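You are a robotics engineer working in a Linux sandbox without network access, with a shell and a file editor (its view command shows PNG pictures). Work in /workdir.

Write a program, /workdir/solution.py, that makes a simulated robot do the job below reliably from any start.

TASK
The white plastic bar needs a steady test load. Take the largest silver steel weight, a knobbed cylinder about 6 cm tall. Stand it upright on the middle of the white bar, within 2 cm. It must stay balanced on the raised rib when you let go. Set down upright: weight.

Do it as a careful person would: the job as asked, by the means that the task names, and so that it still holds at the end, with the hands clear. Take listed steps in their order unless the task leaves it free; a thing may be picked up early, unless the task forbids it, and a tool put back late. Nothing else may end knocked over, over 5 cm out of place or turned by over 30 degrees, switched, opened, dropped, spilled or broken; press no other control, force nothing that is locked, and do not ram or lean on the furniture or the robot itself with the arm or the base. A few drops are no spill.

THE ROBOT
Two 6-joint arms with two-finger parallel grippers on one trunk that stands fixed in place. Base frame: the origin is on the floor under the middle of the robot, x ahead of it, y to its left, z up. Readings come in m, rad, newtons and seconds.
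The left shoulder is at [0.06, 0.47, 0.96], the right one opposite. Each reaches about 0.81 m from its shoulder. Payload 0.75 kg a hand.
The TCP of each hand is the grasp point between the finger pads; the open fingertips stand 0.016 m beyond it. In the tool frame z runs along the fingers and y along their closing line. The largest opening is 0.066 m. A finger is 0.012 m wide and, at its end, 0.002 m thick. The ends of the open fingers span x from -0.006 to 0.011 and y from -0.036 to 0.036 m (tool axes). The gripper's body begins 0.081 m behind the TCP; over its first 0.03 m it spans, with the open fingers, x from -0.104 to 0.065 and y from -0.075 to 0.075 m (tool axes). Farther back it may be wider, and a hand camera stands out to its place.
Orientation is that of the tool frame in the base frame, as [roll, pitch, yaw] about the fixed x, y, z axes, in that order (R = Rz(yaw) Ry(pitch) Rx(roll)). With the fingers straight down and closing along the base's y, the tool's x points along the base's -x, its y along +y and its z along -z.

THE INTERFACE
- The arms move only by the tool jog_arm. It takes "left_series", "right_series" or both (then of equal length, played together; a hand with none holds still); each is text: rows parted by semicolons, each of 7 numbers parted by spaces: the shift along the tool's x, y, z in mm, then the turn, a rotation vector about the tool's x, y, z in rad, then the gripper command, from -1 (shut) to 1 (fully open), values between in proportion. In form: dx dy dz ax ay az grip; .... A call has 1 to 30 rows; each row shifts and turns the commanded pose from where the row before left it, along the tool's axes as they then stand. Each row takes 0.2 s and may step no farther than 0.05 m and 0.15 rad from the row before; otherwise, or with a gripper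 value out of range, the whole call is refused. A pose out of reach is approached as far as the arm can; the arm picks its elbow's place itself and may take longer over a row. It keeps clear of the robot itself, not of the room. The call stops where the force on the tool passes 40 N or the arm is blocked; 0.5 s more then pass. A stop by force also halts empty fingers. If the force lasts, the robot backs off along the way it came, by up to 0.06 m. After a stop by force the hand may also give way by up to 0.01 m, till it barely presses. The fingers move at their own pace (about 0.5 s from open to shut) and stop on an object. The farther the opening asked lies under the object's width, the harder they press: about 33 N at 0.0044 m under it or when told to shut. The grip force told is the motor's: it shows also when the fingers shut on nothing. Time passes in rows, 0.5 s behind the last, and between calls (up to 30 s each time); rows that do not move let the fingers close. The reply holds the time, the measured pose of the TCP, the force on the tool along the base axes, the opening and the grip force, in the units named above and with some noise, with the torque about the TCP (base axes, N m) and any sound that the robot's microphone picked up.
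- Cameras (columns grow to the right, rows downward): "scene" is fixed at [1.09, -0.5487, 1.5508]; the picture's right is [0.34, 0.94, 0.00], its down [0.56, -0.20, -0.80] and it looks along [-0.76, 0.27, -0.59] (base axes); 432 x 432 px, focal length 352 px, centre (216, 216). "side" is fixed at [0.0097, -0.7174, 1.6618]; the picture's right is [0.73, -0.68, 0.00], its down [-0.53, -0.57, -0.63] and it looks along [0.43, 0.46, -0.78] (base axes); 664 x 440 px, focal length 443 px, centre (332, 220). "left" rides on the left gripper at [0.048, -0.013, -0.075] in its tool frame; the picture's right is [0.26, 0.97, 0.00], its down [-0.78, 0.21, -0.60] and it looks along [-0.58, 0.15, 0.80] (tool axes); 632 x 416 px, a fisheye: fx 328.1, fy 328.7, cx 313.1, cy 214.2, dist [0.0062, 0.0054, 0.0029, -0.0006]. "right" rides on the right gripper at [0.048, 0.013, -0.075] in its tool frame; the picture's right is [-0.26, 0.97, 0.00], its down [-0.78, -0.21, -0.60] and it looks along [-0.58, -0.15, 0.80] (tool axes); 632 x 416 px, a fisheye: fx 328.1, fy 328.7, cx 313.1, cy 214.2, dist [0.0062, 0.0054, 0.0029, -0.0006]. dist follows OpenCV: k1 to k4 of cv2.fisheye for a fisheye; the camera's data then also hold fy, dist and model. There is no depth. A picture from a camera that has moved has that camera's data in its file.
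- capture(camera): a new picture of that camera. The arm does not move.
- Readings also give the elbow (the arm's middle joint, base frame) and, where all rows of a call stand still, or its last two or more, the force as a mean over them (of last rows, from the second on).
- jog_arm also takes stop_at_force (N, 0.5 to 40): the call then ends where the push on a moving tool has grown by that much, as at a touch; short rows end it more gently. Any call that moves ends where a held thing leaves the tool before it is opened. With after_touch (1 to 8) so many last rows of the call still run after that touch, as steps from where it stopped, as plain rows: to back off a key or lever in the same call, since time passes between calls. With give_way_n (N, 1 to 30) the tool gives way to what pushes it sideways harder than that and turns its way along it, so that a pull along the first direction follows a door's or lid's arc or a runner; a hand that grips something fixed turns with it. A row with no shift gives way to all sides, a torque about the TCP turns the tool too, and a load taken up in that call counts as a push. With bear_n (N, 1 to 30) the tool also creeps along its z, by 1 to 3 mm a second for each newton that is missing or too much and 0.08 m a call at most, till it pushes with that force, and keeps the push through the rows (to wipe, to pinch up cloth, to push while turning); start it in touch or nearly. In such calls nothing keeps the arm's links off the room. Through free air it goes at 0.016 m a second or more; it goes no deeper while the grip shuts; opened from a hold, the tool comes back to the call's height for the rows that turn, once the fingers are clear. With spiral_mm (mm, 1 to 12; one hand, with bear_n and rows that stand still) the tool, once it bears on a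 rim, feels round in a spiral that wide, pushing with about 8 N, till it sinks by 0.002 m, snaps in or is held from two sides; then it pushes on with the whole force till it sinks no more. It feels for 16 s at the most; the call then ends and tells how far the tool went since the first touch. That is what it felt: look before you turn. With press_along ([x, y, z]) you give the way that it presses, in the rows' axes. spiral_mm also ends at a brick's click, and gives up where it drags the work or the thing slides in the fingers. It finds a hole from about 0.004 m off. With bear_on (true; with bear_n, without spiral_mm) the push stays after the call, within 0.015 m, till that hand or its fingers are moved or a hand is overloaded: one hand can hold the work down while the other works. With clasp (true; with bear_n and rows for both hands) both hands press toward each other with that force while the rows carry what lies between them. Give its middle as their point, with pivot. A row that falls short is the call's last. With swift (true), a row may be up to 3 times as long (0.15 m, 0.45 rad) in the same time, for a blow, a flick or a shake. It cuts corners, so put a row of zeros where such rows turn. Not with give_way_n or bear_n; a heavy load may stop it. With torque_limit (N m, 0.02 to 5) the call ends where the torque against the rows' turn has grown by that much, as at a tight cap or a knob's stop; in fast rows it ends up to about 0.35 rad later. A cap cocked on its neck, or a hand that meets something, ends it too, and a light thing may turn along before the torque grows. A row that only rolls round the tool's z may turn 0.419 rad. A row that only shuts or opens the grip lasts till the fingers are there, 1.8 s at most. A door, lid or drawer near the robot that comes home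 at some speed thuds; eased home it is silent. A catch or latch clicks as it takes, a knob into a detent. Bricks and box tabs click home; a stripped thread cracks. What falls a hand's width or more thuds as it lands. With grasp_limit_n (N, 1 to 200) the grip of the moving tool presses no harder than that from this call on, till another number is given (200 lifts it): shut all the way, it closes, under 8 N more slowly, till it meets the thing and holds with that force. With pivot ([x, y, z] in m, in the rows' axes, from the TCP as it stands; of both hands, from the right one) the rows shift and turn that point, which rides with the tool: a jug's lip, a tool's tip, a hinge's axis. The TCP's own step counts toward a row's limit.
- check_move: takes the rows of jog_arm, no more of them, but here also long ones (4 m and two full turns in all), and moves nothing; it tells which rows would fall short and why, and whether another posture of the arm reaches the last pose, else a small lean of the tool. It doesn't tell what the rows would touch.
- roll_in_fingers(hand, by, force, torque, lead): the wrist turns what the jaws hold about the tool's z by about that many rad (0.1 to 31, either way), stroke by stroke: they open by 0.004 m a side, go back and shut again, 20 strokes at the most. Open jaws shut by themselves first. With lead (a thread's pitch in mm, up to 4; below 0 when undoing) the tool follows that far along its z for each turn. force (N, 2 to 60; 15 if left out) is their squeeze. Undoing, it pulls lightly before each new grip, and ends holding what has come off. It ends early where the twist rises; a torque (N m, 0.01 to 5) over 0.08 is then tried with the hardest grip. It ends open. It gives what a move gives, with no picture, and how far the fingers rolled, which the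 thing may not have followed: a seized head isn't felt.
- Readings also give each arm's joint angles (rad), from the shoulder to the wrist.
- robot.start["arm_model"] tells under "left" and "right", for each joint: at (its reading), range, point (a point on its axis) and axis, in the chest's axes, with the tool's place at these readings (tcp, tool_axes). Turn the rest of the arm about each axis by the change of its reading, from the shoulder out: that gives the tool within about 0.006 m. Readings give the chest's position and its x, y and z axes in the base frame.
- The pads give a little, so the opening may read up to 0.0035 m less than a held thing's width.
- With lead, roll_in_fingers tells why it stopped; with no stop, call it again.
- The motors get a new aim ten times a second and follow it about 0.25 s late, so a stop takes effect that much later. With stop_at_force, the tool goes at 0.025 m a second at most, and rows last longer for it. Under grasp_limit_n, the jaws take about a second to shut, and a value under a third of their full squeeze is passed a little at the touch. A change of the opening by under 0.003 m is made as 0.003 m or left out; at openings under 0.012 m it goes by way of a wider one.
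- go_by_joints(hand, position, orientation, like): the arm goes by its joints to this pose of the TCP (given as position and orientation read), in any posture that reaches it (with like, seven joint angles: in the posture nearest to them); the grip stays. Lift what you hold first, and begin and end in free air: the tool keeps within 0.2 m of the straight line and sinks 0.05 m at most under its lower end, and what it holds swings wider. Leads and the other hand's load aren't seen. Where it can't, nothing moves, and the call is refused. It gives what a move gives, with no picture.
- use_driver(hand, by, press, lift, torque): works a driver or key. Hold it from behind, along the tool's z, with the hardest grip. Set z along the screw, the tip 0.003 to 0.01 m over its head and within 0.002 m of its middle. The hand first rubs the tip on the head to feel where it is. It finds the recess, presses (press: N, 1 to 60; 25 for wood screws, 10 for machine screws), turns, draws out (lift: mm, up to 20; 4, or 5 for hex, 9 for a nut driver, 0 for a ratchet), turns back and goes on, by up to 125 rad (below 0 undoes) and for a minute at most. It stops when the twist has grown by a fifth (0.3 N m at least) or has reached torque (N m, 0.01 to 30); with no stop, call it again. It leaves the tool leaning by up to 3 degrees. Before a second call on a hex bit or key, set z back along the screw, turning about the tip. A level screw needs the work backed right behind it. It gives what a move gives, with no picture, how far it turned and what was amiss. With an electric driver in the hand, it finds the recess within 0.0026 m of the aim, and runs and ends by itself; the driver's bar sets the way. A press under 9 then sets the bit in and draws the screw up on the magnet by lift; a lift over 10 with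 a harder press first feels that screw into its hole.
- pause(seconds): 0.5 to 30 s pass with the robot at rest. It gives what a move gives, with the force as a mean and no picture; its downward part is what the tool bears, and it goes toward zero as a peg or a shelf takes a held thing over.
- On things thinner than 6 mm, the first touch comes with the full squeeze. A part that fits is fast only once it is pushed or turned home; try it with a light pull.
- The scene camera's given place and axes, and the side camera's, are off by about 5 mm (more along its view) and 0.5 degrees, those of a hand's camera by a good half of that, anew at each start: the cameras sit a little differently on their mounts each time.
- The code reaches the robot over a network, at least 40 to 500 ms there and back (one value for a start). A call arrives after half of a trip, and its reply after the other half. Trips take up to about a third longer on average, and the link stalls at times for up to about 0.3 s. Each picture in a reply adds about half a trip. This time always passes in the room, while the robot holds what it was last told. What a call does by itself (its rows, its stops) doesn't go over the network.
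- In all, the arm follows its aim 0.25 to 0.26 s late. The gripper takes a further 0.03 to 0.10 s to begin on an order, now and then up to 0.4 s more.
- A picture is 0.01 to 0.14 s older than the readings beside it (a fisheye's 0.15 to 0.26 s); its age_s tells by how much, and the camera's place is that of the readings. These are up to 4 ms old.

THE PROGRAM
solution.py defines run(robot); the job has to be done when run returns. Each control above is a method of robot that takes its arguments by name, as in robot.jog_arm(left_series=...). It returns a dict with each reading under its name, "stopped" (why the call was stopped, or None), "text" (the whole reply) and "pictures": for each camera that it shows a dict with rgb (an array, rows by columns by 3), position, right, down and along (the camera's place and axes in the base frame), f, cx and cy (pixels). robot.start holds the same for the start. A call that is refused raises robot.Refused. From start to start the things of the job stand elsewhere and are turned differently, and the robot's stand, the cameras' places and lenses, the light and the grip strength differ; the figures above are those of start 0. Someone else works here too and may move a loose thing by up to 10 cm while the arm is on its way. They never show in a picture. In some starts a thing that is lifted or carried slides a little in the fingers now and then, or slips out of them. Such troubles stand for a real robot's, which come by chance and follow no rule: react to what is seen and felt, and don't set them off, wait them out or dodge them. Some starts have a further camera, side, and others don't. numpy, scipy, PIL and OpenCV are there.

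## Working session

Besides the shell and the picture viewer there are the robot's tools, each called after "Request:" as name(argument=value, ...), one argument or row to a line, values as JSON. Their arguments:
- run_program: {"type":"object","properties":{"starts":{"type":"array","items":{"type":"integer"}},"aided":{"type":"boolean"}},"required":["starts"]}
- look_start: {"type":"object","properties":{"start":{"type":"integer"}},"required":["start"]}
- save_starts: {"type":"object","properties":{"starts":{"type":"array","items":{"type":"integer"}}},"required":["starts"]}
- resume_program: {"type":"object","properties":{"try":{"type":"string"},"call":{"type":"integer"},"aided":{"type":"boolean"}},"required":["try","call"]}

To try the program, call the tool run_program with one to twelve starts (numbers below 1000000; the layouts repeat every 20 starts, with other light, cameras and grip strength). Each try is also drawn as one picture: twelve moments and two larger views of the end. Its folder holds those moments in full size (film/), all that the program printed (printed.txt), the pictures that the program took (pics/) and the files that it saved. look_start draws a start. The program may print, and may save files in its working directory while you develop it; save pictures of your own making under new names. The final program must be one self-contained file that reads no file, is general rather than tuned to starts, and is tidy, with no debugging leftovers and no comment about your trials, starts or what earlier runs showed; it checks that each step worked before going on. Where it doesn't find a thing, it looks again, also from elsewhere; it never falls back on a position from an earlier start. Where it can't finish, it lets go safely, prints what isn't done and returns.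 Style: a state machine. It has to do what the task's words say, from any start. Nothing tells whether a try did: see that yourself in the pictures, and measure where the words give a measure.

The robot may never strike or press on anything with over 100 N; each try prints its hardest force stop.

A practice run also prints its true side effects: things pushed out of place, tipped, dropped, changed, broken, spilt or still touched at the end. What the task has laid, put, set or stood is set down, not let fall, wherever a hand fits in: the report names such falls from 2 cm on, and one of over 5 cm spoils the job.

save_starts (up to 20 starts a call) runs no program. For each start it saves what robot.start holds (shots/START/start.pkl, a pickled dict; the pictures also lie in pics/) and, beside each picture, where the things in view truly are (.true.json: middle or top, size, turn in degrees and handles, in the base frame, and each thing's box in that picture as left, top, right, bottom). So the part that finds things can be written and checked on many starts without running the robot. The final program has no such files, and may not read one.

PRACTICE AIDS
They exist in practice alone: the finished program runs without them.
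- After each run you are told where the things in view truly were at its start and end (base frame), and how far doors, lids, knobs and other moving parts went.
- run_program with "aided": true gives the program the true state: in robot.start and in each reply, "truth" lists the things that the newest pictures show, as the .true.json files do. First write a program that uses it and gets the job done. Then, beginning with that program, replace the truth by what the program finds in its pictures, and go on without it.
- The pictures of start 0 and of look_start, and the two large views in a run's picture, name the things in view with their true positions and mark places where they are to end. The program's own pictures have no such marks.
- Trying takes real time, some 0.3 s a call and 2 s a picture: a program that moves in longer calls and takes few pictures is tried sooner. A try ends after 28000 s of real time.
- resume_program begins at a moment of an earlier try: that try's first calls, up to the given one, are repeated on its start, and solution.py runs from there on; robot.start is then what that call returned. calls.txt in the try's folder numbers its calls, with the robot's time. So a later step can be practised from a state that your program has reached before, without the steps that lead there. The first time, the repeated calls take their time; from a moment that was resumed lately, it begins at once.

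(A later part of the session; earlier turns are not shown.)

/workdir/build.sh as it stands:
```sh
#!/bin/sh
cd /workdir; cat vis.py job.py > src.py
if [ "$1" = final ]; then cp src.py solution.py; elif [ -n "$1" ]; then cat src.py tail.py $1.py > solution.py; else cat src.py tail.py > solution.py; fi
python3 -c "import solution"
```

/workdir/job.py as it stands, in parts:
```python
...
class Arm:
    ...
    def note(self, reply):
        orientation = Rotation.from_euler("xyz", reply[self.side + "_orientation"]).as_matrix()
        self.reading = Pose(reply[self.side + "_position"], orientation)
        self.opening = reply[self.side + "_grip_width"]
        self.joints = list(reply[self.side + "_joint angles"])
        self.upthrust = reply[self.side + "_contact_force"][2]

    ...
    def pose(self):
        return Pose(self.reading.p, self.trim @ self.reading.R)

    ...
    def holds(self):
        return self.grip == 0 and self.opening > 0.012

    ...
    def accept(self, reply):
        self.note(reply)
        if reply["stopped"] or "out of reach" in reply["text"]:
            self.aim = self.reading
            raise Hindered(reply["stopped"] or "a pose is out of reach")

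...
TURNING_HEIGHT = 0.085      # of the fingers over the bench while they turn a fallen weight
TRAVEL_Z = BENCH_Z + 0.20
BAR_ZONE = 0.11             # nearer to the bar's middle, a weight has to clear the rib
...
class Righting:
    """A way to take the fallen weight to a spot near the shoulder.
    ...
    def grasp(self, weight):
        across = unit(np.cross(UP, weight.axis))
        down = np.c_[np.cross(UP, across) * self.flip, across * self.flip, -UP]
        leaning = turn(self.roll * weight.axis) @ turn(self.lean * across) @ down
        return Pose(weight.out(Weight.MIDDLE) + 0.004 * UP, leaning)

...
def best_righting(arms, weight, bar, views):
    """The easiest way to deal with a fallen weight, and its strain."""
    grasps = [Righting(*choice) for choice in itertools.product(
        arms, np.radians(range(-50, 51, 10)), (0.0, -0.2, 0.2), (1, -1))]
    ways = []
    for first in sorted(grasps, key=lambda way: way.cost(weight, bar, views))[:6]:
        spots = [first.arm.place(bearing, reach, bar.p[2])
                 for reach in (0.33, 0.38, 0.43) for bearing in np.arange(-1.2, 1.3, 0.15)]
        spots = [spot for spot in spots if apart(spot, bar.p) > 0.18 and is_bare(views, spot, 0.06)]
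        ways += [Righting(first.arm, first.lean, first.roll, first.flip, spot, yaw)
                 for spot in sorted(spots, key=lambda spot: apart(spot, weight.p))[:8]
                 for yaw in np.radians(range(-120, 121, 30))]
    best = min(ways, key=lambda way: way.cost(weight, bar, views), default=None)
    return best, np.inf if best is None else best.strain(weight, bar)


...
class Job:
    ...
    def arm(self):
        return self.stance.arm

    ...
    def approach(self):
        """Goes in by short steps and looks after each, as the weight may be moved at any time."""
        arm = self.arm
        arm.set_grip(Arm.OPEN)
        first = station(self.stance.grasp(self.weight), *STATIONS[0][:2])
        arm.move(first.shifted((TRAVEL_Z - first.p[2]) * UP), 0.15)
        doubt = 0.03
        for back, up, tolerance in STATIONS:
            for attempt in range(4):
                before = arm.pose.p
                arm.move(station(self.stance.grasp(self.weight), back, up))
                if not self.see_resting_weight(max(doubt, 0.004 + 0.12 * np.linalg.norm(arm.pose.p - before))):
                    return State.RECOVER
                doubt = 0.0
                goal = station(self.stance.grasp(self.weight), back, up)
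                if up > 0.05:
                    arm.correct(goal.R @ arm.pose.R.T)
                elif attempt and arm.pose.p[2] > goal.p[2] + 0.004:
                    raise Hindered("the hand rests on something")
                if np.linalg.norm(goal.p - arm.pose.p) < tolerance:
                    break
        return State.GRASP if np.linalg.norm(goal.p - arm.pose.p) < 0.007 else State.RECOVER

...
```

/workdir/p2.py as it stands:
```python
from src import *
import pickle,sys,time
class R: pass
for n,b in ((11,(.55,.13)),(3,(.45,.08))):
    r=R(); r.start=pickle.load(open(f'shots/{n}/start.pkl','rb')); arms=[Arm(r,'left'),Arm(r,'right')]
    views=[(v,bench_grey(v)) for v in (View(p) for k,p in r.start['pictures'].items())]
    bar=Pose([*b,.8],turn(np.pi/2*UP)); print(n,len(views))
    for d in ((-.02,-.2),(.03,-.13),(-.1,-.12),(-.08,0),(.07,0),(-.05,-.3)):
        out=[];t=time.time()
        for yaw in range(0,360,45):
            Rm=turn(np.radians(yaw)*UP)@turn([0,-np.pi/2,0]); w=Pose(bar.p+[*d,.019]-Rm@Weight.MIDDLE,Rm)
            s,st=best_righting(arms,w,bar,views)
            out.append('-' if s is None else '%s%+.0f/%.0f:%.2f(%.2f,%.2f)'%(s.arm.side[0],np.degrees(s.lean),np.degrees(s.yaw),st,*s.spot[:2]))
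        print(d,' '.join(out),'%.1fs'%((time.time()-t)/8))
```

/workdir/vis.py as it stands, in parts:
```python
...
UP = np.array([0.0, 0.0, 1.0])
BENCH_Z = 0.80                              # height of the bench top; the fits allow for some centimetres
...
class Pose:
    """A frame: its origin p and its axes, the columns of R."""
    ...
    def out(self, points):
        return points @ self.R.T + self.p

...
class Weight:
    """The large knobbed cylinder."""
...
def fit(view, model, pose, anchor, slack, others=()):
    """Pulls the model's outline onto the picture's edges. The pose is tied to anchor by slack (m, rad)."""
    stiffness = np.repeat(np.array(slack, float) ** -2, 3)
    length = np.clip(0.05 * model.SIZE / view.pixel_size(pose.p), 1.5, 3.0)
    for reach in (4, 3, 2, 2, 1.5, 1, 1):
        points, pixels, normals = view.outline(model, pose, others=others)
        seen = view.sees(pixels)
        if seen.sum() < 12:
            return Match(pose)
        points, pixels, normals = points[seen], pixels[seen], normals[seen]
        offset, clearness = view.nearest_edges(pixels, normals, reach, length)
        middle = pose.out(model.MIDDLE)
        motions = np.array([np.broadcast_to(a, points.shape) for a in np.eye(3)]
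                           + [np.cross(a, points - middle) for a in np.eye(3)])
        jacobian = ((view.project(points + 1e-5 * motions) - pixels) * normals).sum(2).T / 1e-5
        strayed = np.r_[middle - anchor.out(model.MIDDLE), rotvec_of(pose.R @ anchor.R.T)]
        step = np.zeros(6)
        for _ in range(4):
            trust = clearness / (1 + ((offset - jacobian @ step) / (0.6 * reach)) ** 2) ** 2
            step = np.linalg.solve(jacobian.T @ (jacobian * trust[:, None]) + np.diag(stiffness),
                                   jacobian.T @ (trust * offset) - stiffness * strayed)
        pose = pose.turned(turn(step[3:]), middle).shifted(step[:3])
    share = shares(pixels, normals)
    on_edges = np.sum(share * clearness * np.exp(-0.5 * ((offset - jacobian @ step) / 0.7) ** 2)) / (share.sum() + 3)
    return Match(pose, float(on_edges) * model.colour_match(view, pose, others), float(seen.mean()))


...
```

```bash
cd /workdir && python3 lg.py 015_start7 423 560 | grep -v -e '^[0-9]* *| p' -e 'seek Bar' -e 'seek Weight' -e '^[0-9]* *s$' | cut -c1-170 | awk '!/miss\[-?[01],-?[01],-?[01]\] lead.*F\[[^|]*$/' | sed -n '1,75p'; python3 p2.py
```

```text
423 grip 0.066 -> 0.0642 0.1
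424 r [0.377,-0.179,0.821] miss[-5,-6,-22] lead[2,10,14] rot[-3,0,-1] F[-1,-2,-10]
426 r [0.356,-0.16,0.872] miss[2,0,0] lead[0,10,14] rot[-3,0,-1] F[-1,-3,-9] | p161c400 T[-117,-303,-49]90° W.61~1
427 STATE set_aside -> State.PLAN
432 r [0.357,-0.155,0.983] miss[1,5,-1] lead[-1,4,15] rot[-2,1,-1] F[-0,-3,-9]
433 r [0.265,-0.247,1.087] miss[-1,5,7] lead[0,-1,8] rot[-2,0,-0] F[-2,0,-9]
434 STATE plan -> State.APPROACH right lean 40 roll 0.2 flip 1 yaw 30 spot [ 0.471 -0.343  0.803]
435 grip 0.066 -> 0.066 0.0
436 r [0.442,-0.245,1.009] miss[-2,-4,9] lead[2,3,-1] rot[-1,-0,0] F[-21,-5,-5]
437 r [0.449,-0.242,0.896] miss[5,-0,4] lead[-3,3,-5] rot[-1,-1,-0] F[6,1,4] | p166c410 T[-117,-303,-49]90° W.61~1
438 r [0.406,-0.203,0.868] miss[-0,-2,-8] lead[-3,5,3] rot[-0,1,1] F[12,4,0] | p167c412 T[-117,-303,-49]90° W.61~1
439 r [0.403,-0.201,0.868] miss[-2,-0,-9] lead[-1,6,12] rot[-0,1,0] F[18,6,-4] | p168c414 T[-117,-303,-49]90° W.61~0
440 r [0.404,-0.2,0.875] miss[-1,1,-1] lead[-0,5,13] rot[0,0,-0] F[10,4,-6] | p169c416 T[-117,-303,-49]90° W.57~0
441 r [0.396,-0.19,0.863] miss[3,-1,12] lead[-3,5,2] rot[0,-1,-0] F[10,4,2] | p170c418 T[-117,-303,-49]90° W.55~1
442 r [0.395,-0.188,0.857] miss[2,1,6] lead[-5,4,-4] rot[0,-2,-0] F[6,2,6] | p171c420 T[-117,-303,-49]90° W.57~0
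443 STATE approach -> None
444 r [0.389,-0.19,0.864] miss[-6,-1,-17] lead[1,6,13] rot[-0,0,-0] F[3,1,-7]
445 r [0.388,-0.19,0.879] miss[-1,0,-2] lead[2,6,15] rot[-0,1,-0] F[-3,-2,-8]
446 r [0.426,-0.224,0.92] miss[1,3,10] lead[2,3,5] rot[1,-0,0] F[-14,-5,-4]
447 r [0.428,-0.225,0.973] miss[2,-0,-11] lead[-0,3,16] rot[-0,1,-0] F[-1,0,-9]
449 r [0.268,-0.248,1.093] miss[2,4,13] lead[-2,-1,4] rot[-2,0,-0] F[9,9,8]
450 STATE recover -> State.SURVEY
463   seek FallenWeight [(0.44,[0.352,-0.16,0.819]),(0.33,[0.396,-0.177,0.819])
464   seek FallenWeight [(0.46,[0.357,-0.163,0.818]),(0.37,[0.578,-0.234,0.821])
466   seek FallenWeight [(0.51,[0.365,-0.169,0.815]),(0.4,[0.493,0.122,0.836])
467 STATE survey -> State.PLAN
472 STATE plan -> State.APPROACH right lean 40 roll 0.2 flip 1 yaw -30 spot [ 0.471 -0.343  0.802]
473 grip 0.066 -> 0.066 0.0
474 r [0.439,-0.257,1.003] miss[-3,-3,3] lead[2,3,-0] rot[-1,0,0] F[-19,-5,-4]
475 r [0.447,-0.255,0.894] miss[5,-0,4] lead[-2,3,-4] rot[-0,-0,-0] F[5,1,6] | p180c438 T[-117,-303,-49]90° W.62~7
476 r [0.406,-0.201,0.874] miss[1,-1,-1] lead[-3,4,-3] rot[-0,-0,5] F[5,-0,5] | p181c440 T[-117,-303,-49]90° W.59~2
477 r [0.392,-0.191,0.845] miss[-2,-1,-7] lead[-2,5,4] rot[-0,0,-0] F[6,2,-0] | p182c442 T[-117,-303,-49]90° W.60~2
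478 r [0.39,-0.189,0.848] miss[-4,-1,-4] lead[2,6,8] rot[-1,1,-0] F[-10,-4,-4] | p183c444 T[-117,-303,-49]90° W.59~1
479 r [0.392,-0.188,0.853] miss[-1,1,0] lead[3,5,7] rot[-0,2,0] F[-10,-4,-3] | p184c446 T[-117,-303,-49]90° W.61~1
480 r [0.393,-0.181,0.844] miss[8,1,10] lead[-5,4,-3] rot[-0,-0,-0] F[5,1,6] | p185c448 T[-117,-303,-49]90° W.60~0
481 r [0.386,-0.181,0.834] miss[-0,0,-0] lead[-4,4,-3] rot[-0,-0,-0] F[6,2,5] | p186c450 T[-117,-303,-49]90° W.56~1
482 r [0.379,-0.175,0.822] miss[-0,-0,0] lead[-4,5,-3] rot[-1,-1,-0] F[4,2,4] | p187c452 T[-117,-303,-49]90° W.68~0
483 STATE approach -> State.GRASP
484 grip 0.0 -> 0.0372 29.1 | p188c454 T[-118,-304,-49]90° W.69~2 h[-7,-2,-1]
485 STATE grasp -> State.TURN_UP
486 r [0.371,-0.178,0.863] miss[-8,-4,-25] lead[4,8,22] rot[-2,3,-0] F[-3,-1,-15]
487 r [0.372,-0.178,0.889] miss[0,0,0] lead[3,8,22] rot[-2,3,-0] F[-2,-1,-14] | p189c457 T[-125,-308,17]92° W.69~0 h[-6,-2,-1]
488 r [0.471,-0.337,0.903] miss[0,6,18] lead[3,2,4] rot[1,0,0] F[-15,-11,-4] | p190c459 T[-29,-471,36]4° W.72~0 h[-7,-2,-2]
489 r [0.472,-0.338,0.903] miss[1,-2,0] lead[2,3,3] rot[1,1,0] F[-12,-9,-3]
490 STATE turn_up -> State.SET_ASIDE
491 r [0.473,-0.338,0.895] miss[1,1,4] lead[1,3,-0] rot[1,0,-0] F[1,1,0]
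498 r [0.474,-0.338,0.831] miss[0,-0,2] lead[0,3,-2] rot[1,-0,-0] F[-0,1,3]
499 r [0.474,-0.338,0.83] miss[1,-0,4] lead[-0,3,-6] rot[1,-1,-0] F[-5,-2,8]
500 r [0.475,-0.338,0.83] miss[1,-0,4] lead[-1,3,-9] rot[1,-1,-0] F[-6,0,10]
501 grip 0.066 -> 0.066 0.0
502 r [0.473,-0.34,0.834] miss[-3,-2,-16] lead[1,5,11] rot[-0,0,0] F[10,6,-8]
504 r [0.463,-0.279,0.891] miss[2,-0,12] lead[-0,5,-0] rot[0,-0,-0] F[-13,-13,1] | p191c475 T[-26,-472,-37]0° W.74~2
505 STATE set_aside -> State.PLAN
510 r [0.462,-0.277,0.967] miss[-1,2,-17] lead[1,3,16] rot[0,5,0] F[-1,-2,-9]
512 r [0.346,-0.378,1.089] miss[0,2,9] lead[1,0,7] rot[-1,1,-0] F[-0,-0,-9]
513 STATE plan -> State.APPROACH right pitch 50 swerve -12 stop [0.469 0.013 0.802]
514 grip 0.066 -> 0.066 0.0
515 r [0.364,-0.355,1.007] miss[1,-3,7] lead[-1,3,-1] rot[-1,0,-0] F[9,4,4]
516 r [0.364,-0.351,0.911] miss[1,1,5] lead[-1,2,-6] rot[0,-1,0] F[4,-1,6] | p196c486 T[-26,-472,-37]0° W.67~9
517 r [0.43,-0.354,0.886] miss[-5,-2,-5] lead[4,4,-1] rot[-1,0,-1] F[-12,-3,2] | p197c488 T[-26,-472,-37]0° W.64~4
518 r [0.435,-0.349,0.889] miss[-0,-1,-2] lead[4,6,2] rot[0,0,0] F[-10,-1,1] | p198c490 T[-26,-472,-37]0° W.63~1
519 r [0.454,-0.344,0.869] miss[-1,2,2] lead[5,4,-1] rot[0,0,0] F[-11,-3,5] | p199c492 T[-26,-472,-37]0° W.58~1
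520 r [0.466,-0.344,0.849] miss[-0,-0,0] lead[5,4,-1] rot[0,0,0] F[-12,-3,6] | p200c494 T[-26,-472,-37]0° W.59~1
521 r [0.478,-0.342,0.837] miss[1,0,1] lead[4,3,-2] rot[-0,0,-0] F[-10,-3,6] | p201c496 T[-26,-472,-37]0° W.60~0
522 STATE approach -> State.GRASP
523 grip 0.0 -> 0.0375 29.6 | p202c498 T[-26,-474,-37]0° W.64~2 h[1,-1,-0]
524 STATE grasp -> State.CARRY
525 r [0.475,-0.344,0.84] miss[-4,-2,-18] lead[7,5,16] rot[-1,3,0] F[4,2,-17]
526 r [0.473,-0.344,0.855] miss[-2,-1,-2] lead[9,6,19] rot[-1,3,0] F[-2,2,-15] | p203c501 T[-32,-476,-19]2° W.68~0 h[1,-1,-1]
527 r [0.474,-0.256,0.867] miss[4,-1,13] lead[5,6,5] rot[-0,2,-0] F[-10,-4,2] | p204c503 T[-30,-387,-6]0° W.71~0 h[1,-1,-0]
528 r [0.473,-0.168,0.851] miss[0,-2,-3] lead[4,8,9] rot[-0,3,-0] F[-11,-10,3] | p205c505 T[-31,-300,-23]0° W.69~0 h[1,-2,-1]
529 r [0.474,-0.078,0.852] miss[2,-1,-2] lead[2,10,11] rot[-1,3,-0] F[-10,-10,3] | p206c507 T[-30,-209,-21]0° W.70~0 h[1,-1,-0]
530 r [0.471,0.014,0.85] miss[0,-0,-4] lead[2,10,15] rot[-1,3,-0] F[-10,-14,3]
531 r [0.47,0.014,0.849] miss[-1,-1,-9] lead[3,11,25] rot[-2,4,-0] F[-6,-11,-3]
532 r [0.469,0.012,0.847] miss[-1,-2,-11] lead[4,13,36] rot[-3,4,-0] F[-1,-5,-9]
11 4
(-0.02, -0.2) r+50/-30:0.52(0.41,-0.23) r+50/-60:0.50(0.41,-0.23) r+50/0:0.54(0.41,-0.23) r-10/0:0.61(0.41,-0.23) r-50/-30:0.52(0.45,-0.28) r-50/60:0.50(0.41,-0.23) r-50/30:0.54(0.41,-0.23) l+50/-60:0.60(0.42,0.36) 0.8s
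(0.03, -0.13) r+50/0:0.61(0.41,-0.23) r+50/0:0.58(0.40,-0.30) l-50/-120:inf(0.42,0.36) l-50/-60:0.58(0.42,0.36) r-50/-30:0.61(0.45,-0.28) r-50/60:0.58(0.41,-0.23) l-50/-120:inf(0.42,0.36) l+50/-90:0.58(0.42,0.36) 0.4s
(-0.1, -0.12) l+50/-120:0.52(0.42,0.36) r+50/30:0.50(0.40,-0.30) r+50/0:0.52(0.40,-0.30) l-40/60:0.51(0.49,0.41) l-50/30:0.52(0.49,0.41) r-50/-90:0.50(0.45,-0.28) l+50/-30:0.51(0.42,0.36) l+50/-60:0.48(0.42,0.36) 0.7s
(-0.08, 0) l+40/60:0.47(0.42,0.36) l+40/0:0.55(0.42,0.36) l-40/-30:0.49(0.42,0.36) l-30/-60:0.47(0.42,0.36) l-20/30:0.51(0.42,0.36) l-10/0:0.53(0.42,0.36) l+40/0:0.50(0.42,0.36) l+50/-60:0.48(0.42,0.36) 0.4s
(0.07, 0) l+50/-90:0.56(0.42,0.36) l-50/-120:inf(0.49,0.41) l-40/-30:0.68(0.42,0.36) l-50/-60:0.57(0.42,0.36) l-50/30:0.56(0.49,0.41) l-50/-120:inf(0.42,0.36) l+50/0:0.68(0.42,0.36) l+50/-60:0.57(0.42,0.36) 0.4s
(-0.05, -0.3) r+50/-30:0.51(0.41,-0.23) r+40/60:0.51(0.41,-0.23) r+40/0:0.50(0.40,-0.30) r-20/0:0.52(0.41,-0.23) r-20/-30:0.51(0.41,-0.23) r-50/60:0.41(0.41,-0.23) r-50/30:0.49(0.41,-0.23) r+40/0:0.52(0.41,-0.23) 0.9s
3 4
(-0.02, -0.2) r+40/0:0.51(0.34,-0.21) r+50/-30:0.49(0.34,-0.21) r+50/0:0.49(0.34,-0.21) r-20/0:0.51(0.34,-0.21) r-20/-30:0.49(0.34,-0.21) r-20/60:0.47(0.34,-0.21) r-40/30:0.46(0.34,-0.21) r+40/0:0.52(0.30,-0.24) 0.9s
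(0.03, -0.13) r+50/-30:0.51(0.30,-0.17) r+50/-30:0.49(0.34,-0.21) r+50/0:0.51(0.34,-0.21) r+0/0:0.59(0.34,-0.21) r-50/-60:0.51(0.34,-0.21) r-40/60:0.50(0.34,-0.21) r-50/30:0.51(0.34,-0.21) l+50/-30:0.55(0.30,0.25) 0.8s
(-0.1, -0.12) r+40/0:0.49(0.34,-0.21) r+50/30:0.51(0.30,-0.17) r+50/0:0.50(0.30,-0.17) r+40/-30:0.51(0.34,-0.21) r-20/-30:0.48(0.30,-0.17) r-20/-60:0.48(0.30,-0.17) l+40/-30:0.51(0.30,0.25) l+50/-60:0.47(0.30,0.25) 0.8s
(-0.08, 0) l+40/60:0.46(0.30,0.25) r+50/30:0.53(0.30,-0.17) r+50/0:0.54(0.30,-0.17) l-20/60:0.46(0.30,0.25) l-20/30:0.49(0.30,0.25) l+40/0:0.50(0.33,0.28) l+50/0:0.50(0.30,0.25) l+50/-30:0.45(0.30,0.25) 0.5s
(0.07, 0) l+50/-90:0.53(0.30,0.25) l+0/0:0.62(0.30,0.25) l-20/-30:0.63(0.30,0.25) l-50/-60:0.51(0.30,0.25) l-50/30:0.53(0.36,0.33) l+0/0:0.62(0.30,0.25) l+50/0:0.61(0.30,0.25) l+50/-60:0.51(0.30,0.25) 0.4s
(-0.05, -0.3) r+50/0:0.45(0.30,-0.24) r+50/-30:0.45(0.30,-0.24) r+40/0:0.49(0.34,-0.21) r+40/0:0.51(0.36,-0.33) r-20/-30:0.40(0.34,-0.21) r-20/60:0.39(0.34,-0.21) r-20/30:0.42(0.34,-0.21) r+40/0:0.45(0.30,-0.24) 0.8s
```

```bash
cd /workdir && cat > fz.py <<'E'
import re,glob,numpy as np,ast
for f in sorted(glob.glob('runs/01*/out.txt')):
    prev={}; free=[];load=[]
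    for l in open(f):
        m=re.match(r'\s*move (\w) t \S+ at (\[.*?\]) miss (\[.*?\]) lead .* F (\[.*?\]) w (\S+)',l)
        if not m: continue
        at,miss,F=[ast.literal_eval(m[i]) for i in (2,3,4)]; w=float(m[5])
        p=prev.get(m[1])
        if p and at[2]<0.88 and p[2]-at[2]>0.003 and abs(miss[2])<1.5: (free if w>0.05 else load).append(F[2])
        prev[m[1]]=at
    print(f.split('/')[1],'free',min(free,default=None),max(free,default=None),'load',min(load,default=None),max(load,default=None))
E
python3 fz.py
```

```text
010_start10 free 5.0 8.0 load 3.0 4.0
010_start11 free 6.0 8.0 load 0.0 3.0
010_start13 free 3.0 7.0 load 1.0 2.0
010_start16 free 3.0 5.0 load -1.0 2.0
010_start28 free 5.0 9.0 load 0.0 3.0
010_start48 free 3.0 8.0 load 0.0 6.0
010_start6 free 6.0 6.0 load -0.0 -0.0
010_start9 free 6.0 7.0 load None None
011_start10 free 5.0 6.0 load 0.0 0.0
011_start11 free 3.0 9.0 load 1.0 3.0
011_start17 free 6.0 8.0 load -2.0 -2.0
011_start19 free 3.0 7.0 load -0.0 -0.0
011_start48 free 4.0 8.0 load 0.0 2.0
012_start100 free 7.0 9.0 load 1.0 2.0
012_start101 free 6.0 8.0 load 0.0 1.0
012_start102 free 6.0 7.0 load -1.0 0.0
012_start103 free 6.0 7.0 load None None
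012_start104 free 5.0 6.0 load -2.0 1.0
012_start105 free 6.0 7.0 load 0.0 0.0
012_start107 free 3.0 5.0 load None None
012_start108 free 3.0 5.0 load 2.0 2.0
014_start1 free 4.0 7.0 load -2.0 2.0
014_start5 free 4.0 7.0 load 6.0 6.0
014_start7 free 6.0 8.0 load 3.0 3.0
015_start1 free 7.0 9.0 load 0.0 1.0
015_start7 free 4.0 8.0 load -1.0 3.0
```

```bash
cd /workdir && export OMP_NUM_THREADS=1 && python3 - <<'E'
s=open('job.py').read()
def rep(a,b):
    global s
    assert s.count(a)==1,(s.count(a),a); s=s.replace(a,b)
rep('''        self.opening = reply[self.side + "_grip_width"]
''','''        self.opening, self.squeeze = reply[self.side + "_grip_width"], reply[self.side + "_grip_force"]
''')
rep("return self.grip == 0 and self.opening > 0.012","return self.grip == 0 and self.squeeze > 3 and self.opening > 0.012")
rep('''            self.aim = self.reading
            raise''','''            self.aim, self.grip = self.reading, 0.0 if self.holds else self.opening
            raise''')
rep('''                elif attempt and arm.pose.p[2] > goal.p[2] + 0.004:
''','''                elif arm.upthrust > 12 and arm.pose.p[2] > max(before[2] - 0.0015, goal.p[2] + 0.002):
''')
rep("            for attempt in range(4):","            for _ in range(4):")
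rep("return Pose(weight.out(Weight.MIDDLE) + 0.004 * UP, leaning)","return Pose(weight.out(Weight.MIDDLE) + (0.004 + 0.01 * abs(self.roll)) * UP, leaning)")
rep('''    grasps = [Righting(*choice) for choice in itertools.product(
        arms, np.radians(range(-50, 51, 10)), (0.0, -0.2, 0.2), (1, -1))]
''','''    choices = itertools.product(arms, np.radians(range(-50, 51, 10)), (0.0, -0.2, 0.2), (1, -1))
    grasps = [way for way in itertools.starmap(Righting, choices) if abs(way.lean) + abs(way.roll) < MOST_LEAN]
''')
rep('''TRAVEL_Z = BENCH_Z''','''MOST_LEAN = 0.92            # of the hand at a fallen weight; with more, the gripper meets the bench
TRAVEL_Z = BENCH_Z''')
open('job.py','w').write(s)
E
./build.sh knock && python3 p2.py
```

```text
11 4
(-0.02, -0.2) r+50/-30:0.54(0.41,-0.23) r+40/60:0.52(0.40,-0.30) r+40/0:0.55(0.41,-0.23) r-10/0:0.61(0.41,-0.23) r-50/-30:0.54(0.45,-0.28) r-40/60:0.52(0.41,-0.23) r-40/30:0.55(0.41,-0.23) r+10/0:0.61(0.41,-0.23) 0.6s
(0.03, -0.13) l-50/-120:inf(0.42,0.36) r+40/-120:inf(0.41,-0.23) l-50/-120:inf(0.42,0.36) l-40/-60:0.60(0.42,0.36) l-50/-120:inf(0.42,0.36) r-40/60:0.60(0.41,-0.23) l-50/-120:inf(0.42,0.36) l+40/-120:inf(0.42,0.36) 0.3s
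(-0.1, -0.12) r+40/0:0.55(0.41,-0.23) r+40/-120:0.52(0.41,-0.23) r+50/0:0.54(0.40,-0.30) l-40/60:0.51(0.49,0.41) l-40/30:0.53(0.49,0.41) r-40/90:0.52(0.41,-0.23) l+40/-30:0.52(0.42,0.36) l+40/120:0.51(0.42,0.36) 0.5s
(-0.08, 0) l+40/60:0.47(0.42,0.36) l+40/0:0.54(0.42,0.36) l-40/-30:0.49(0.42,0.36) l-30/-60:0.47(0.42,0.36) l-20/30:0.51(0.42,0.36) l-10/0:0.53(0.42,0.36) l+40/0:0.50(0.42,0.36) l+40/-90:0.47(0.42,0.36) 0.3s
(0.07, 0) l+50/-90:0.56(0.42,0.36) l-50/-120:inf(0.49,0.41) l-40/-30:0.68(0.42,0.36) l-40/-60:0.59(0.42,0.36) l-50/30:0.56(0.49,0.41) l-50/-120:inf(0.42,0.36) l+40/0:0.68(0.42,0.36) l+40/-60:0.57(0.42,0.36) 0.3s
(-0.05, -0.3) r+50/-30:0.51(0.41,-0.23) r+40/60:0.51(0.41,-0.23) r+40/0:0.50(0.40,-0.30) r-20/0:0.52(0.41,-0.23) r-20/-30:0.51(0.41,-0.23) r-50/60:0.41(0.41,-0.23) r-50/30:0.49(0.41,-0.23) r+40/0:0.52(0.41,-0.23) 0.7s
3 4
(-0.02, -0.2) r+40/0:0.51(0.34,-0.21) r+40/90:0.45(0.34,-0.21) r+50/0:0.49(0.34,-0.21) r-20/0:0.51(0.34,-0.21) r-20/-30:0.49(0.34,-0.21) r-20/60:0.47(0.34,-0.21) r-40/30:0.46(0.34,-0.21) r+40/0:0.52(0.30,-0.24) 0.7s
(0.03, -0.13) r+40/0:0.52(0.34,-0.21) r+40/-90:0.50(0.30,-0.24) r+40/0:0.52(0.34,-0.21) r+0/0:0.59(0.34,-0.21) r-40/-60:0.52(0.34,-0.21) r-40/60:0.50(0.34,-0.21) r-40/30:0.52(0.34,-0.21) l+40/90:0.58(0.30,0.25) 0.7s
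(-0.1, -0.12) r+40/0:0.49(0.34,-0.21) r+50/30:0.51(0.30,-0.17) r+50/0:0.50(0.30,-0.17) r+40/-30:0.51(0.34,-0.21) r-20/-30:0.48(0.30,-0.17) r-20/-60:0.48(0.30,-0.17) l+40/-30:0.51(0.30,0.25) l+50/-60:0.47(0.30,0.25) 0.7s
(-0.08, 0) l+40/60:0.46(0.30,0.25) r+50/30:0.53(0.30,-0.17) l-20/-30:0.49(0.30,0.25) l-20/60:0.46(0.30,0.25) l-20/30:0.49(0.30,0.25) l+40/0:0.50(0.33,0.28) l+50/0:0.50(0.30,0.25) l+40/90:0.42(0.30,0.25) 0.4s
(0.07, 0) l+40/60:0.52(0.30,0.25) l+10/0:0.61(0.30,0.25) l-20/-30:0.63(0.30,0.25) l-40/-60:0.51(0.30,0.25) l-50/30:0.53(0.36,0.33) l-10/0:0.61(0.30,0.25) l+40/0:0.61(0.30,0.25) l+40/-60:0.51(0.30,0.25) 0.4s
(-0.05, -0.3) r+50/0:0.45(0.30,-0.24) r+40/60:0.48(0.34,-0.21) r+40/0:0.49(0.34,-0.21) r+40/0:0.51(0.36,-0.33) r-20/-30:0.40(0.34,-0.21) r-20/60:0.39(0.34,-0.21) r-20/30:0.42(0.34,-0.21) r+40/0:0.45(0.30,-0.24) 0.7s
```

Request:
run_program(
  starts=[5,12,16],
  aided=true,
)

```text
start 5: the program ran to its end; ended at 376 s after 223 calls; force stops 0; side effects: none; picture: runs/016_start5/film.png
truly, at the start (base frame, m): 500 g test weight middle [0.43, -0.17, 0.831], turned -90.0 degrees; white bar middle [0.45, 0.03, 0.818], turned -90.0 degrees; meter switch middle [0.563, -0.317, 0.857], turned to 60.0 degrees (shut 0.0, open 60.0); log button middle [0.537, -0.385, 0.852], slid to -0.0 (shut 0.0, open 0.004); tare button middle [0.575, -0.363, 0.852], slid to -0.0 (shut 0.0, open 0.004); clear button middle [0.575, -0.407, 0.852], slid to -0.0 (shut 0.0, open 0.004); unit dial middle [0.563, -0.453, 0.857], turned to -40.0 degrees (shut -40.0, open 40.0); rubber tip middle [0.695, -0.225, 0.937], turned -90.0 degrees; plus jog button middle [0.542, 0.223, 0.856], slid to -0.0 (shut 0.0, open 0.004); minus jog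 button middle [0.542, 0.263, 0.856], slid to -0.0 (shut 0.0, open 0.004); stop knob middle [0.593, 0.199, 0.879], slid to 0.0 (shut 0.0, open 0.008); touch probe middle [0.695, -0.225, 0.872], turned -90.0 degrees; sweep button middle [0.542, 0.307, 0.856], slid to -0.0 (shut 0.0, open 0.004); home button middle [0.542, 0.347, 0.856], slid to -0.0 (shut 0.0, open 0.004); probe stand middle [0.695, -0.225, 0.827], turned -90.0 degrees; 20 g test weight middle [0.54, -0.563, 0.819], turned -90.0 degrees
truly, at the end (base frame, m): 500 g test weight middle [0.451, 0.029, 0.868], turned 6.0 degrees; white bar middle [0.45, 0.03, 0.818], turned -90.0 degrees; go button middle [0.542, 0.387, 0.856], slid to -0.0 (shut 0.0, open 0.004); log button middle [0.537, -0.385, 0.852], slid to -0.0 (shut 0.0, open 0.004); unit dial middle [0.563, -0.453, 0.857], turned to -40.0 degrees (shut -40.0, open 40.0); drive switch middle [0.589, 0.383, 0.861], turned to 60.0 degrees (shut 0.0, open 60.0); clear button middle [0.575, -0.407, 0.852], slid to -0.0 (shut 0.0, open 0.004); thin bar middle [0.55, 0.535, 0.818], turned -87.0 degrees; tare button middle [0.575, -0.363, 0.852], slid to -0.0 (shut 0.0, open 0.004); 20 g test weight middle [0.54, -0.563, 0.819], turned -90.0 degrees; meter switch middle [0.563, -0.317, 0.857], turned to 60.0 degrees (shut 0.0, open 60.0); 50 g test weight middle [0.54, -0.591, 0.822], turned -90.0 degrees; minus jog button middle [0.542, 0.263, 0.856], slid to -0.0 (shut 0.0, open 0.004); 100 g test weight middle [0.54, -0.625, 0.826], turned -90.0 degrees; weight block middle [0.54, -0.619, 0.808], turned -90.0 degrees; 200 g test weight middle [0.54, -0.665, 0.831], turned -90.0 degrees
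truly, parts that move: meter switch turns from 0 (shut) to 60 (open) degrees: 60 at the start, 60 to 60 on the way, 60 at the end; log button slides from 0 (shut) to 4 (open) mm: -0 at the start, -0 to -0 on the way, -0 at the end; tare button slides from 0 (shut) to 4 (open) mm: -0 at the start, -0 to -0 on the way, -0 at the end; clear button slides from 0 (shut) to 4 (open) mm: -0 at the start, -0 to -0 on the way, -0 at the end; unit dial turns from -40 (shut) to 40 (open) degrees: -40 at the start, -40 to -40 on the way, -40 at the end; plus jog button slides from 0 (shut) to 4 (open) mm: -0 at the start, -0 to -0 on the way, -0 at the end; minus jog button slides from 0 (shut) to 4 (open) mm: -0 at the start, -0 to -0 on the way, -0 at the end; stop knob slides from 0 (shut) to 8 (open) mm: 0 at the start, 0 to 0 on the way, 0 at the end
knock toward 54
The weight stands on the middle of the rib.
survey plan(r50/-12) approach grasp recover survey plan(r lean-30) approach grasp turn_up set_aside plan(r lean40) approach grasp turn_up set_aside plan(r45/-12) approach recover survey plan(r45/-20) approach grasp carry recover put_back set_aside plan(r50/-12) approach grasp carry align lower release check

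start 12: the program ran to its end; ended at 311 s after 170 calls; force stops 0; side effects: none; picture: runs/016_start12/film.png
truly, at the start (base frame, m): 500 g test weight middle [0.48, -0.12, 0.831], turned -90.0 degrees; white bar middle [0.5, 0.08, 0.818], turned -90.0 degrees; plus jog button middle [0.592, 0.273, 0.856], slid to -0.0 (shut 0.0, open 0.004); minus jog button middle [0.592, 0.313, 0.856], slid to -0.0 (shut 0.0, open 0.004); stop knob middle [0.643, 0.249, 0.879], slid to 0.0 (shut 0.0, open 0.008); meter switch middle [0.613, -0.267, 0.857], turned to 60.0 degrees (shut 0.0, open 60.0); log button middle [0.587, -0.335, 0.852], slid to -0.0 (shut 0.0, open 0.004); tare button middle [0.625, -0.313, 0.852], slid to -0.0 (shut 0.0, open 0.004); home button middle [0.592, 0.397, 0.856], slid to -0.0 (shut 0.0, open 0.004); clear button middle [0.625, -0.357, 0.852], slid to -0.0 (shut 0.0, open 0.004); angle dial middle [0.681, 0.307, 0.861], turned to 120.0 degrees (shut -120.0, open 120.0); unit dial middle [0.613, -0.403, 0.857], turned to -40.0 degrees (shut -40.0, open 40.0); go button middle [0.592, 0.437, 0.856], slid to -0.0 (shut 0.0, open 0.004); rubber tip middle [0.745, -0.175, 0.937], turned -90.0 degrees; turntable middle [0.754, 0.0, 0.909], turned to 90.0 degrees (shut 0.0, open 90.0)
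truly, at the end (base frame, m): 500 g test weight middle [0.5, 0.079, 0.868], turned -126.0 degrees; white bar middle [0.5, 0.08, 0.818], turned -90.0 degrees; unit dial middle [0.613, -0.403, 0.857], turned to -40.0 degrees (shut -40.0, open 40.0); log button middle [0.587, -0.335, 0.852], slid to -0.0 (shut 0.0, open 0.004); 20 g test weight middle [0.59, -0.513, 0.819], turned -90.0 degrees; 50 g test weight middle [0.59, -0.541, 0.822], turned -90.0 degrees; 100 g test weight middle [0.59, -0.575, 0.826], turned -90.0 degrees; clear button middle [0.625, -0.357, 0.852], slid to -0.0 (shut 0.0, open 0.004); plus jog button middle [0.592, 0.273, 0.856], slid to -0.0 (shut 0.0, open 0.004); 200 g test weight middle [0.59, -0.615, 0.831], turned -90.0 degrees; weight block middle [0.59, -0.569, 0.808], turned -90.0 degrees; tare button middle [0.625, -0.313, 0.852], slid to -0.0 (shut 0.0, open 0.004); meter switch middle [0.613, -0.267, 0.857], turned to 60.0 degrees (shut 0.0, open 60.0); stop knob middle [0.643, 0.249, 0.879], slid to 0.0 (shut 0.0, open 0.008); angle dial middle [0.681, 0.307, 0.861], turned to 120.0 degrees (shut -120.0, open 120.0)
truly, parts that move: plus jog button slides from 0 (shut) to 4 (open) mm: -0 at the start, -0 to -0 on the way, -0 at the end; minus jog button slides from 0 (shut) to 4 (open) mm: -0 at the start, -0 to -0 on the way, -0 at the end; stop knob slides from 0 (shut) to 8 (open) mm: 0 at the start, 0 to 0 on the way, 0 at the end; meter switch turns from 0 (shut) to 60 (open) degrees: 60 at the start, 60 to 60 on the way, 60 at the end; log button slides from 0 (shut) to 4 (open) mm: -0 at the start, -0 to -0 on the way, -0 at the end; tare button slides from 0 (shut) to 4 (open) mm: -0 at the start, -0 to -0 on the way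, -0 at the end; home button slides from 0 (shut) to 4 (open) mm: -0 at the start, -0 to -0 on the way, -0 at the end; clear button slides from 0 (shut) to 4 (open) mm: -0 at the start, -0 to -0 on the way, -0 at the end
knock toward 197
The weight stands on the middle of the rib.
survey plan(r30/0 relay) approach grasp recover survey plan(r lean50) approach grasp turn_up set_aside plan(r30/0 relay) approach grasp carry set_aside plan(l40/0) approach grasp carry align lower release check

start 16: the program ran to its end; ended at 222 s after 65 calls; force stops 0; side effects: weight tipped; weight on the floor; picture: runs/016_start16/film.png
truly, at the start (base frame, m): 500 g test weight middle [0.43, -0.07, 0.831], turned -90.0 degrees; white bar middle [0.45, 0.13, 0.818], turned -90.0 degrees; meter switch middle [0.563, -0.217, 0.857], turned to 60.0 degrees (shut 0.0, open 60.0); log button middle [0.537, -0.285, 0.852], slid to -0.0 (shut 0.0, open 0.004); plus jog button middle [0.542, 0.323, 0.856], slid to -0.0 (shut 0.0, open 0.004); tare button middle [0.575, -0.263, 0.852], slid to -0.0 (shut 0.0, open 0.004); stop knob middle [0.593, 0.299, 0.879], slid to 0.0 (shut 0.0, open 0.008); minus jog button middle [0.542, 0.363, 0.856], slid to -0.0 (shut 0.0, open 0.004); clear button middle [0.575, -0.307, 0.852], slid to -0.0 (shut 0.0, open 0.004); rubber tip middle [0.695, -0.125, 0.937], turned -90.0 degrees
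truly, at the end (base frame, m): white bar middle [0.45, 0.13, 0.818], turned -90.0 degrees; 50 g test weight middle [0.54, -0.491, 0.822], turned -90.0 degrees; 100 g test weight middle [0.54, -0.525, 0.826], turned -90.0 degrees; 20 g test weight middle [0.54, -0.463, 0.819], turned -90.0 degrees; 200 g test weight middle [0.54, -0.565, 0.831], turned -90.0 degrees; unit dial middle [0.563, -0.353, 0.857], turned to -40.0 degrees (shut -40.0, open 40.0); weight block middle [0.54, -0.519, 0.808], turned -90.0 degrees; go button middle [0.542, 0.487, 0.856], slid to -0.0 (shut 0.0, open 0.004); log button middle [0.537, -0.285, 0.852], slid to -0.0 (shut 0.0, open 0.004); thin bar middle [0.55, 0.635, 0.818], turned -87.0 degrees; home button middle [0.542, 0.447, 0.856], slid to -0.0 (shut 0.0, open 0.004); drive switch middle [0.589, 0.483, 0.861], turned to 60.0 degrees (shut 0.0, open 60.0); sweep button middle [0.542, 0.407, 0.856], slid to -0.0 (shut 0.0, open 0.004); tare button middle [0.575, -0.263, 0.852], slid to -0.0 (shut 0.0, open 0.004); speed dial middle [0.589, 0.423, 0.861], turned to 40.0 degrees (shut -40.0, open 40.0); round bar middle [0.555, 0.795, 0.818], turned -96.0 degrees
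truly, parts that move: meter switch turns from 0 (shut) to 60 (open) degrees: 60 at the start, 60 to 60 on the way, 60 at the end; log button slides from 0 (shut) to 4 (open) mm: -0 at the start, -0 to -0 on the way, -0 at the end; plus jog button slides from 0 (shut) to 4 (open) mm: -0 at the start, -0 to -0 on the way, -0 at the end; tare button slides from 0 (shut) to 4 (open) mm: -0 at the start, -0 to -0 on the way, -0 at the end; stop knob slides from 0 (shut) to 8 (open) mm: 0 at the start, 0 to 0 on the way, 0 at the end; minus jog button slides from 0 (shut) to 4 (open) mm: -0 at the start, -0 to -0 on the way, -0 at the end; clear button slides from 0 (shut) to 4 (open) mm: -0 at the start, -0 to -0 on the way, -0 at the end; go button slides from 0 (shut) to 4 (open) mm: -0 at the start, -0 to -0 on the way, -0 at the end
knock toward 309
The weight or the bar is not to be found.
Not done: the weight is not on the rib.
survey plan(r30/0 relay) approach grasp recover survey
```

```bash
cd /workdir && python3 lg.py 016_start16 25 48 | cut -c1-170; echo; python3 lg.py 016_start5 | grep -n -A22 'pitch 45 swerve -20' | cut -c1-200 | tail -16;  python3 lg.py 016_start5 | grep -A24 'carry -> State.RECOVER' | cut -c1-200
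```

```text
25 r [0.423,-0.077,0.848] miss[-1,0,2] lead[2,1,-4] rot[0,0,0] F[-11,-12,2] | p12c21 T[-20,-200,-37]0° W.67~0
26 r [0.427,-0.072,0.834] miss[-1,-0,-1] lead[3,2,-3] rot[-0,0,0] F[-11,-12,4] | p13c23 T[-20,-200,-37]0° W.63~0
27 STATE approach -> State.GRASP
28 grip 0.0 -> 0.0375 23.1 | p14c25 T[-21,-198,-37]0° W.65~2 h[-0,1,-1]
29 STATE grasp -> State.CARRY
30 r [0.423,-0.076,0.842] miss[-6,-6,-31] lead[8,6,28] rot[-2,2,0] F[1,-0,-16]
31 r [0.425,-0.075,0.872] miss[2,2,-1] lead[5,5,29] rot[-2,2,0] F[-1,-2,-16]
32 r [0.412,-0.062,0.874] miss[2,0,2] lead[3,4,27] rot[-2,2,-0] F[10,11,-12]
33 r [0.413,-0.058,0.899] miss[1,4,26] lead[2,0,2] rot[-1,-0,0] F[-8,-3,-0]
34 r [0.414,-0.057,0.853] miss[0,2,5] lead[1,-1,-3] rot[0,-0,0] F[4,2,1]
35 r [0.414,-0.057,0.846] miss[-0,-0,-2] lead[2,-1,-1] rot[0,-0,0] F[2,0,1]
36 grip 0.066 -> 0.066 0.1
37 !! heard: thud
38 r [0.419,-0.097,0.904] miss[1,1,-10] lead[0,-2,9] rot[-0,1,-0] F[15,10,-7]
39 r [0.416,-0.099,0.921] miss[-3,-2,-6] lead[3,0,15] rot[-1,2,-0] F[-1,-0,-8]
40 r [0.428,-0.162,0.958] miss[4,3,7] lead[-1,-3,8] rot[-0,1,-0] F[15,8,-4]
41 r [0.427,-0.164,0.978] miss[-2,-3,-6] lead[1,0,14] rot[-0,2,-0] F[-1,1,-10]
42 r [0.259,-0.244,1.087] miss[3,-2,7] lead[-2,2,7] rot[-0,1,0] F[2,-0,-9]
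43 STATE recover -> State.SURVEY
44  | p15c38scene T[-15,-198,-849]90°
45  | p16c39side T[-15,-198,-849]90°
46  | p17c40 T[-15,-198,-849]90°
47  | p18c41 T[-15,-198,-849]90°

170-169 r [0.311,-0.244,0.838] miss[-0,0,-0] lead[2,-1,-3] rot[-0,-0,0] F[-6,-8,8] | p53c156 T[-133,-289,-37]0° W.61~1
171-170 STATE approach -> State.GRASP
172-171 grip 0.0 -> 0.037 33.4 | p54c158 T[-133,-288,-37]0° W.51~2 h[1,1,-1]
173-172 STATE grasp -> State.CARRY
174-173 r [0.309,-0.249,0.844] miss[-4,-5,-12] lead[4,4,10] rot[-2,1,0] F[-2,2,-17]
175-174 r [0.309,-0.249,0.856] miss[0,-0,-1] lead[4,4,11] rot[-2,1,0] F[-4,1,-17] | p55c161 T[-138,-292,-19]3° W.60~0 h[1,1,-1]
176-175 r [0.347,-0.165,0.869] miss[4,-0,15] lead[0,4,-4] rot[-0,-1,-0] F[-6,-10,6] | p56c163 T[-95,-208,-37]1°
177-176 STATE carry -> State.RECOVER
178-177 STATE recover -> State.PUT_BACK
179-178 STATE put_back -> State.SET_ASIDE
180-179 r [0.35,-0.161,0.868] miss[3,5,11] lead[-2,-0,-16] rot[1,-2,-0] F[-7,-10,14]
181-180 grip 0.066 -> 0.0655 0.1
182-181 r [0.346,-0.167,0.867] miss[-2,-5,-16] lead[2,6,10] rot[-2,0,-0] F[-1,-2,-9]
183-182 r [0.346,-0.167,0.884] miss[-0,0,0] lead[2,6,9] rot[-2,0,-0] F[-1,-0,-8]
184-183 r [0.3,-0.184,0.921] miss[4,7,7] lead[-2,-2,2] rot[-1,-0,-0] F[8,12,-5] | p57c169 T[-91,-203,-37]0° W.66~9
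185-184 STATE set_aside -> State.PLAN
176 STATE carry -> State.RECOVER
177 STATE recover -> State.PUT_BACK
178 STATE put_back -> State.SET_ASIDE
179 r [0.35,-0.161,0.868] miss[3,5,11] lead[-2,-0,-16] rot[1,-2,-0] F[-7,-10,14]
180 grip 0.066 -> 0.0655 0.1
181 r [0.346,-0.167,0.867] miss[-2,-5,-16] lead[2,6,10] rot[-2,0,-0] F[-1,-2,-9]
182 r [0.346,-0.167,0.884] miss[-0,0,0] lead[2,6,9] rot[-2,0,-0] F[-1,-0,-8]
183 r [0.3,-0.184,0.921] miss[4,7,7] lead[-2,-2,2] rot[-1,-0,-0] F[8,12,-5] | p57c169 T[-91,-203,-37]0° W.66~9
184 STATE set_aside -> State.PLAN
185 r [0.298,-0.187,0.977] miss[-3,-4,-7] lead[0,2,8] rot[-1,1,-0] F[2,-1,-10]
186 r [0.262,-0.25,1.09] miss[-3,1,10] lead[3,1,-2] rot[0,-0,0] F[-10,-8,-10]
187 STATE plan -> State.APPROACH right pitch 50 swerve -12 stop None
188 grip 0.066 -> 0.0655 0.1
189 r [0.269,-0.217,0.999] miss[4,1,-1] lead[-1,-0,-2] rot[-0,-0,-0] F[5,8,5]
190 r [0.265,-0.216,0.913] miss[0,2,4] lead[-2,-2,-6] rot[1,-1,0] F[4,1,6] | p58c175 T[-91,-203,-37]0° W.58~1
191 r [0.309,-0.182,0.888] miss[-5,-3,-5] lead[3,2,-1] rot[-1,0,1] F[-8,-10,3] | p59c177 T[-91,-203,-37]0° W.61~3
192 r [0.315,-0.182,0.892] miss[1,-1,1] lead[2,3,-2] rot[-0,-0,-0] F[-5,-11,2] | p60c179 T[-91,-203,-37]0° W.62~0
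193 r [0.331,-0.168,0.866] miss[1,2,-1] lead[2,1,-1] rot[-0,-0,-0] F[-8,-9,7] | p61c181 T[-91,-203,-37]0° W.64~1
194 r [0.34,-0.164,0.849] miss[-0,-1,0] lead[2,2,-1] rot[-0,-0,-0] F[-7,-9,6] | p62c183 T[-91,-203,-37]0° W.63~1
195 r [0.349,-0.158,0.836] miss[1,0,-0] lead[1,1,-1] rot[-0,-0,-0] F[-7,-8,7] | p63c185 T[-91,-203,-37]0° W.65~0
196 STATE approach -> State.GRASP
197 grip 0.0 -> 0.037 32.3 | p64c187 T[-91,-202,-37]0° W.58~1 h[1,1,-1]
198 STATE grasp -> State.CARRY
199 r [0.348,-0.162,0.84] miss[-3,-4,-17] lead[2,5,15] rot[-2,1,-0] F[4,3,-17]
200 r [0.347,-0.163,0.856] miss[-1,-1,-1] lead[4,6,16] rot[-2,1,-0] F[1,3,-16] | p65c190 T[-96,-207,-18]2° W.62~1 h[1,1,-2]
```

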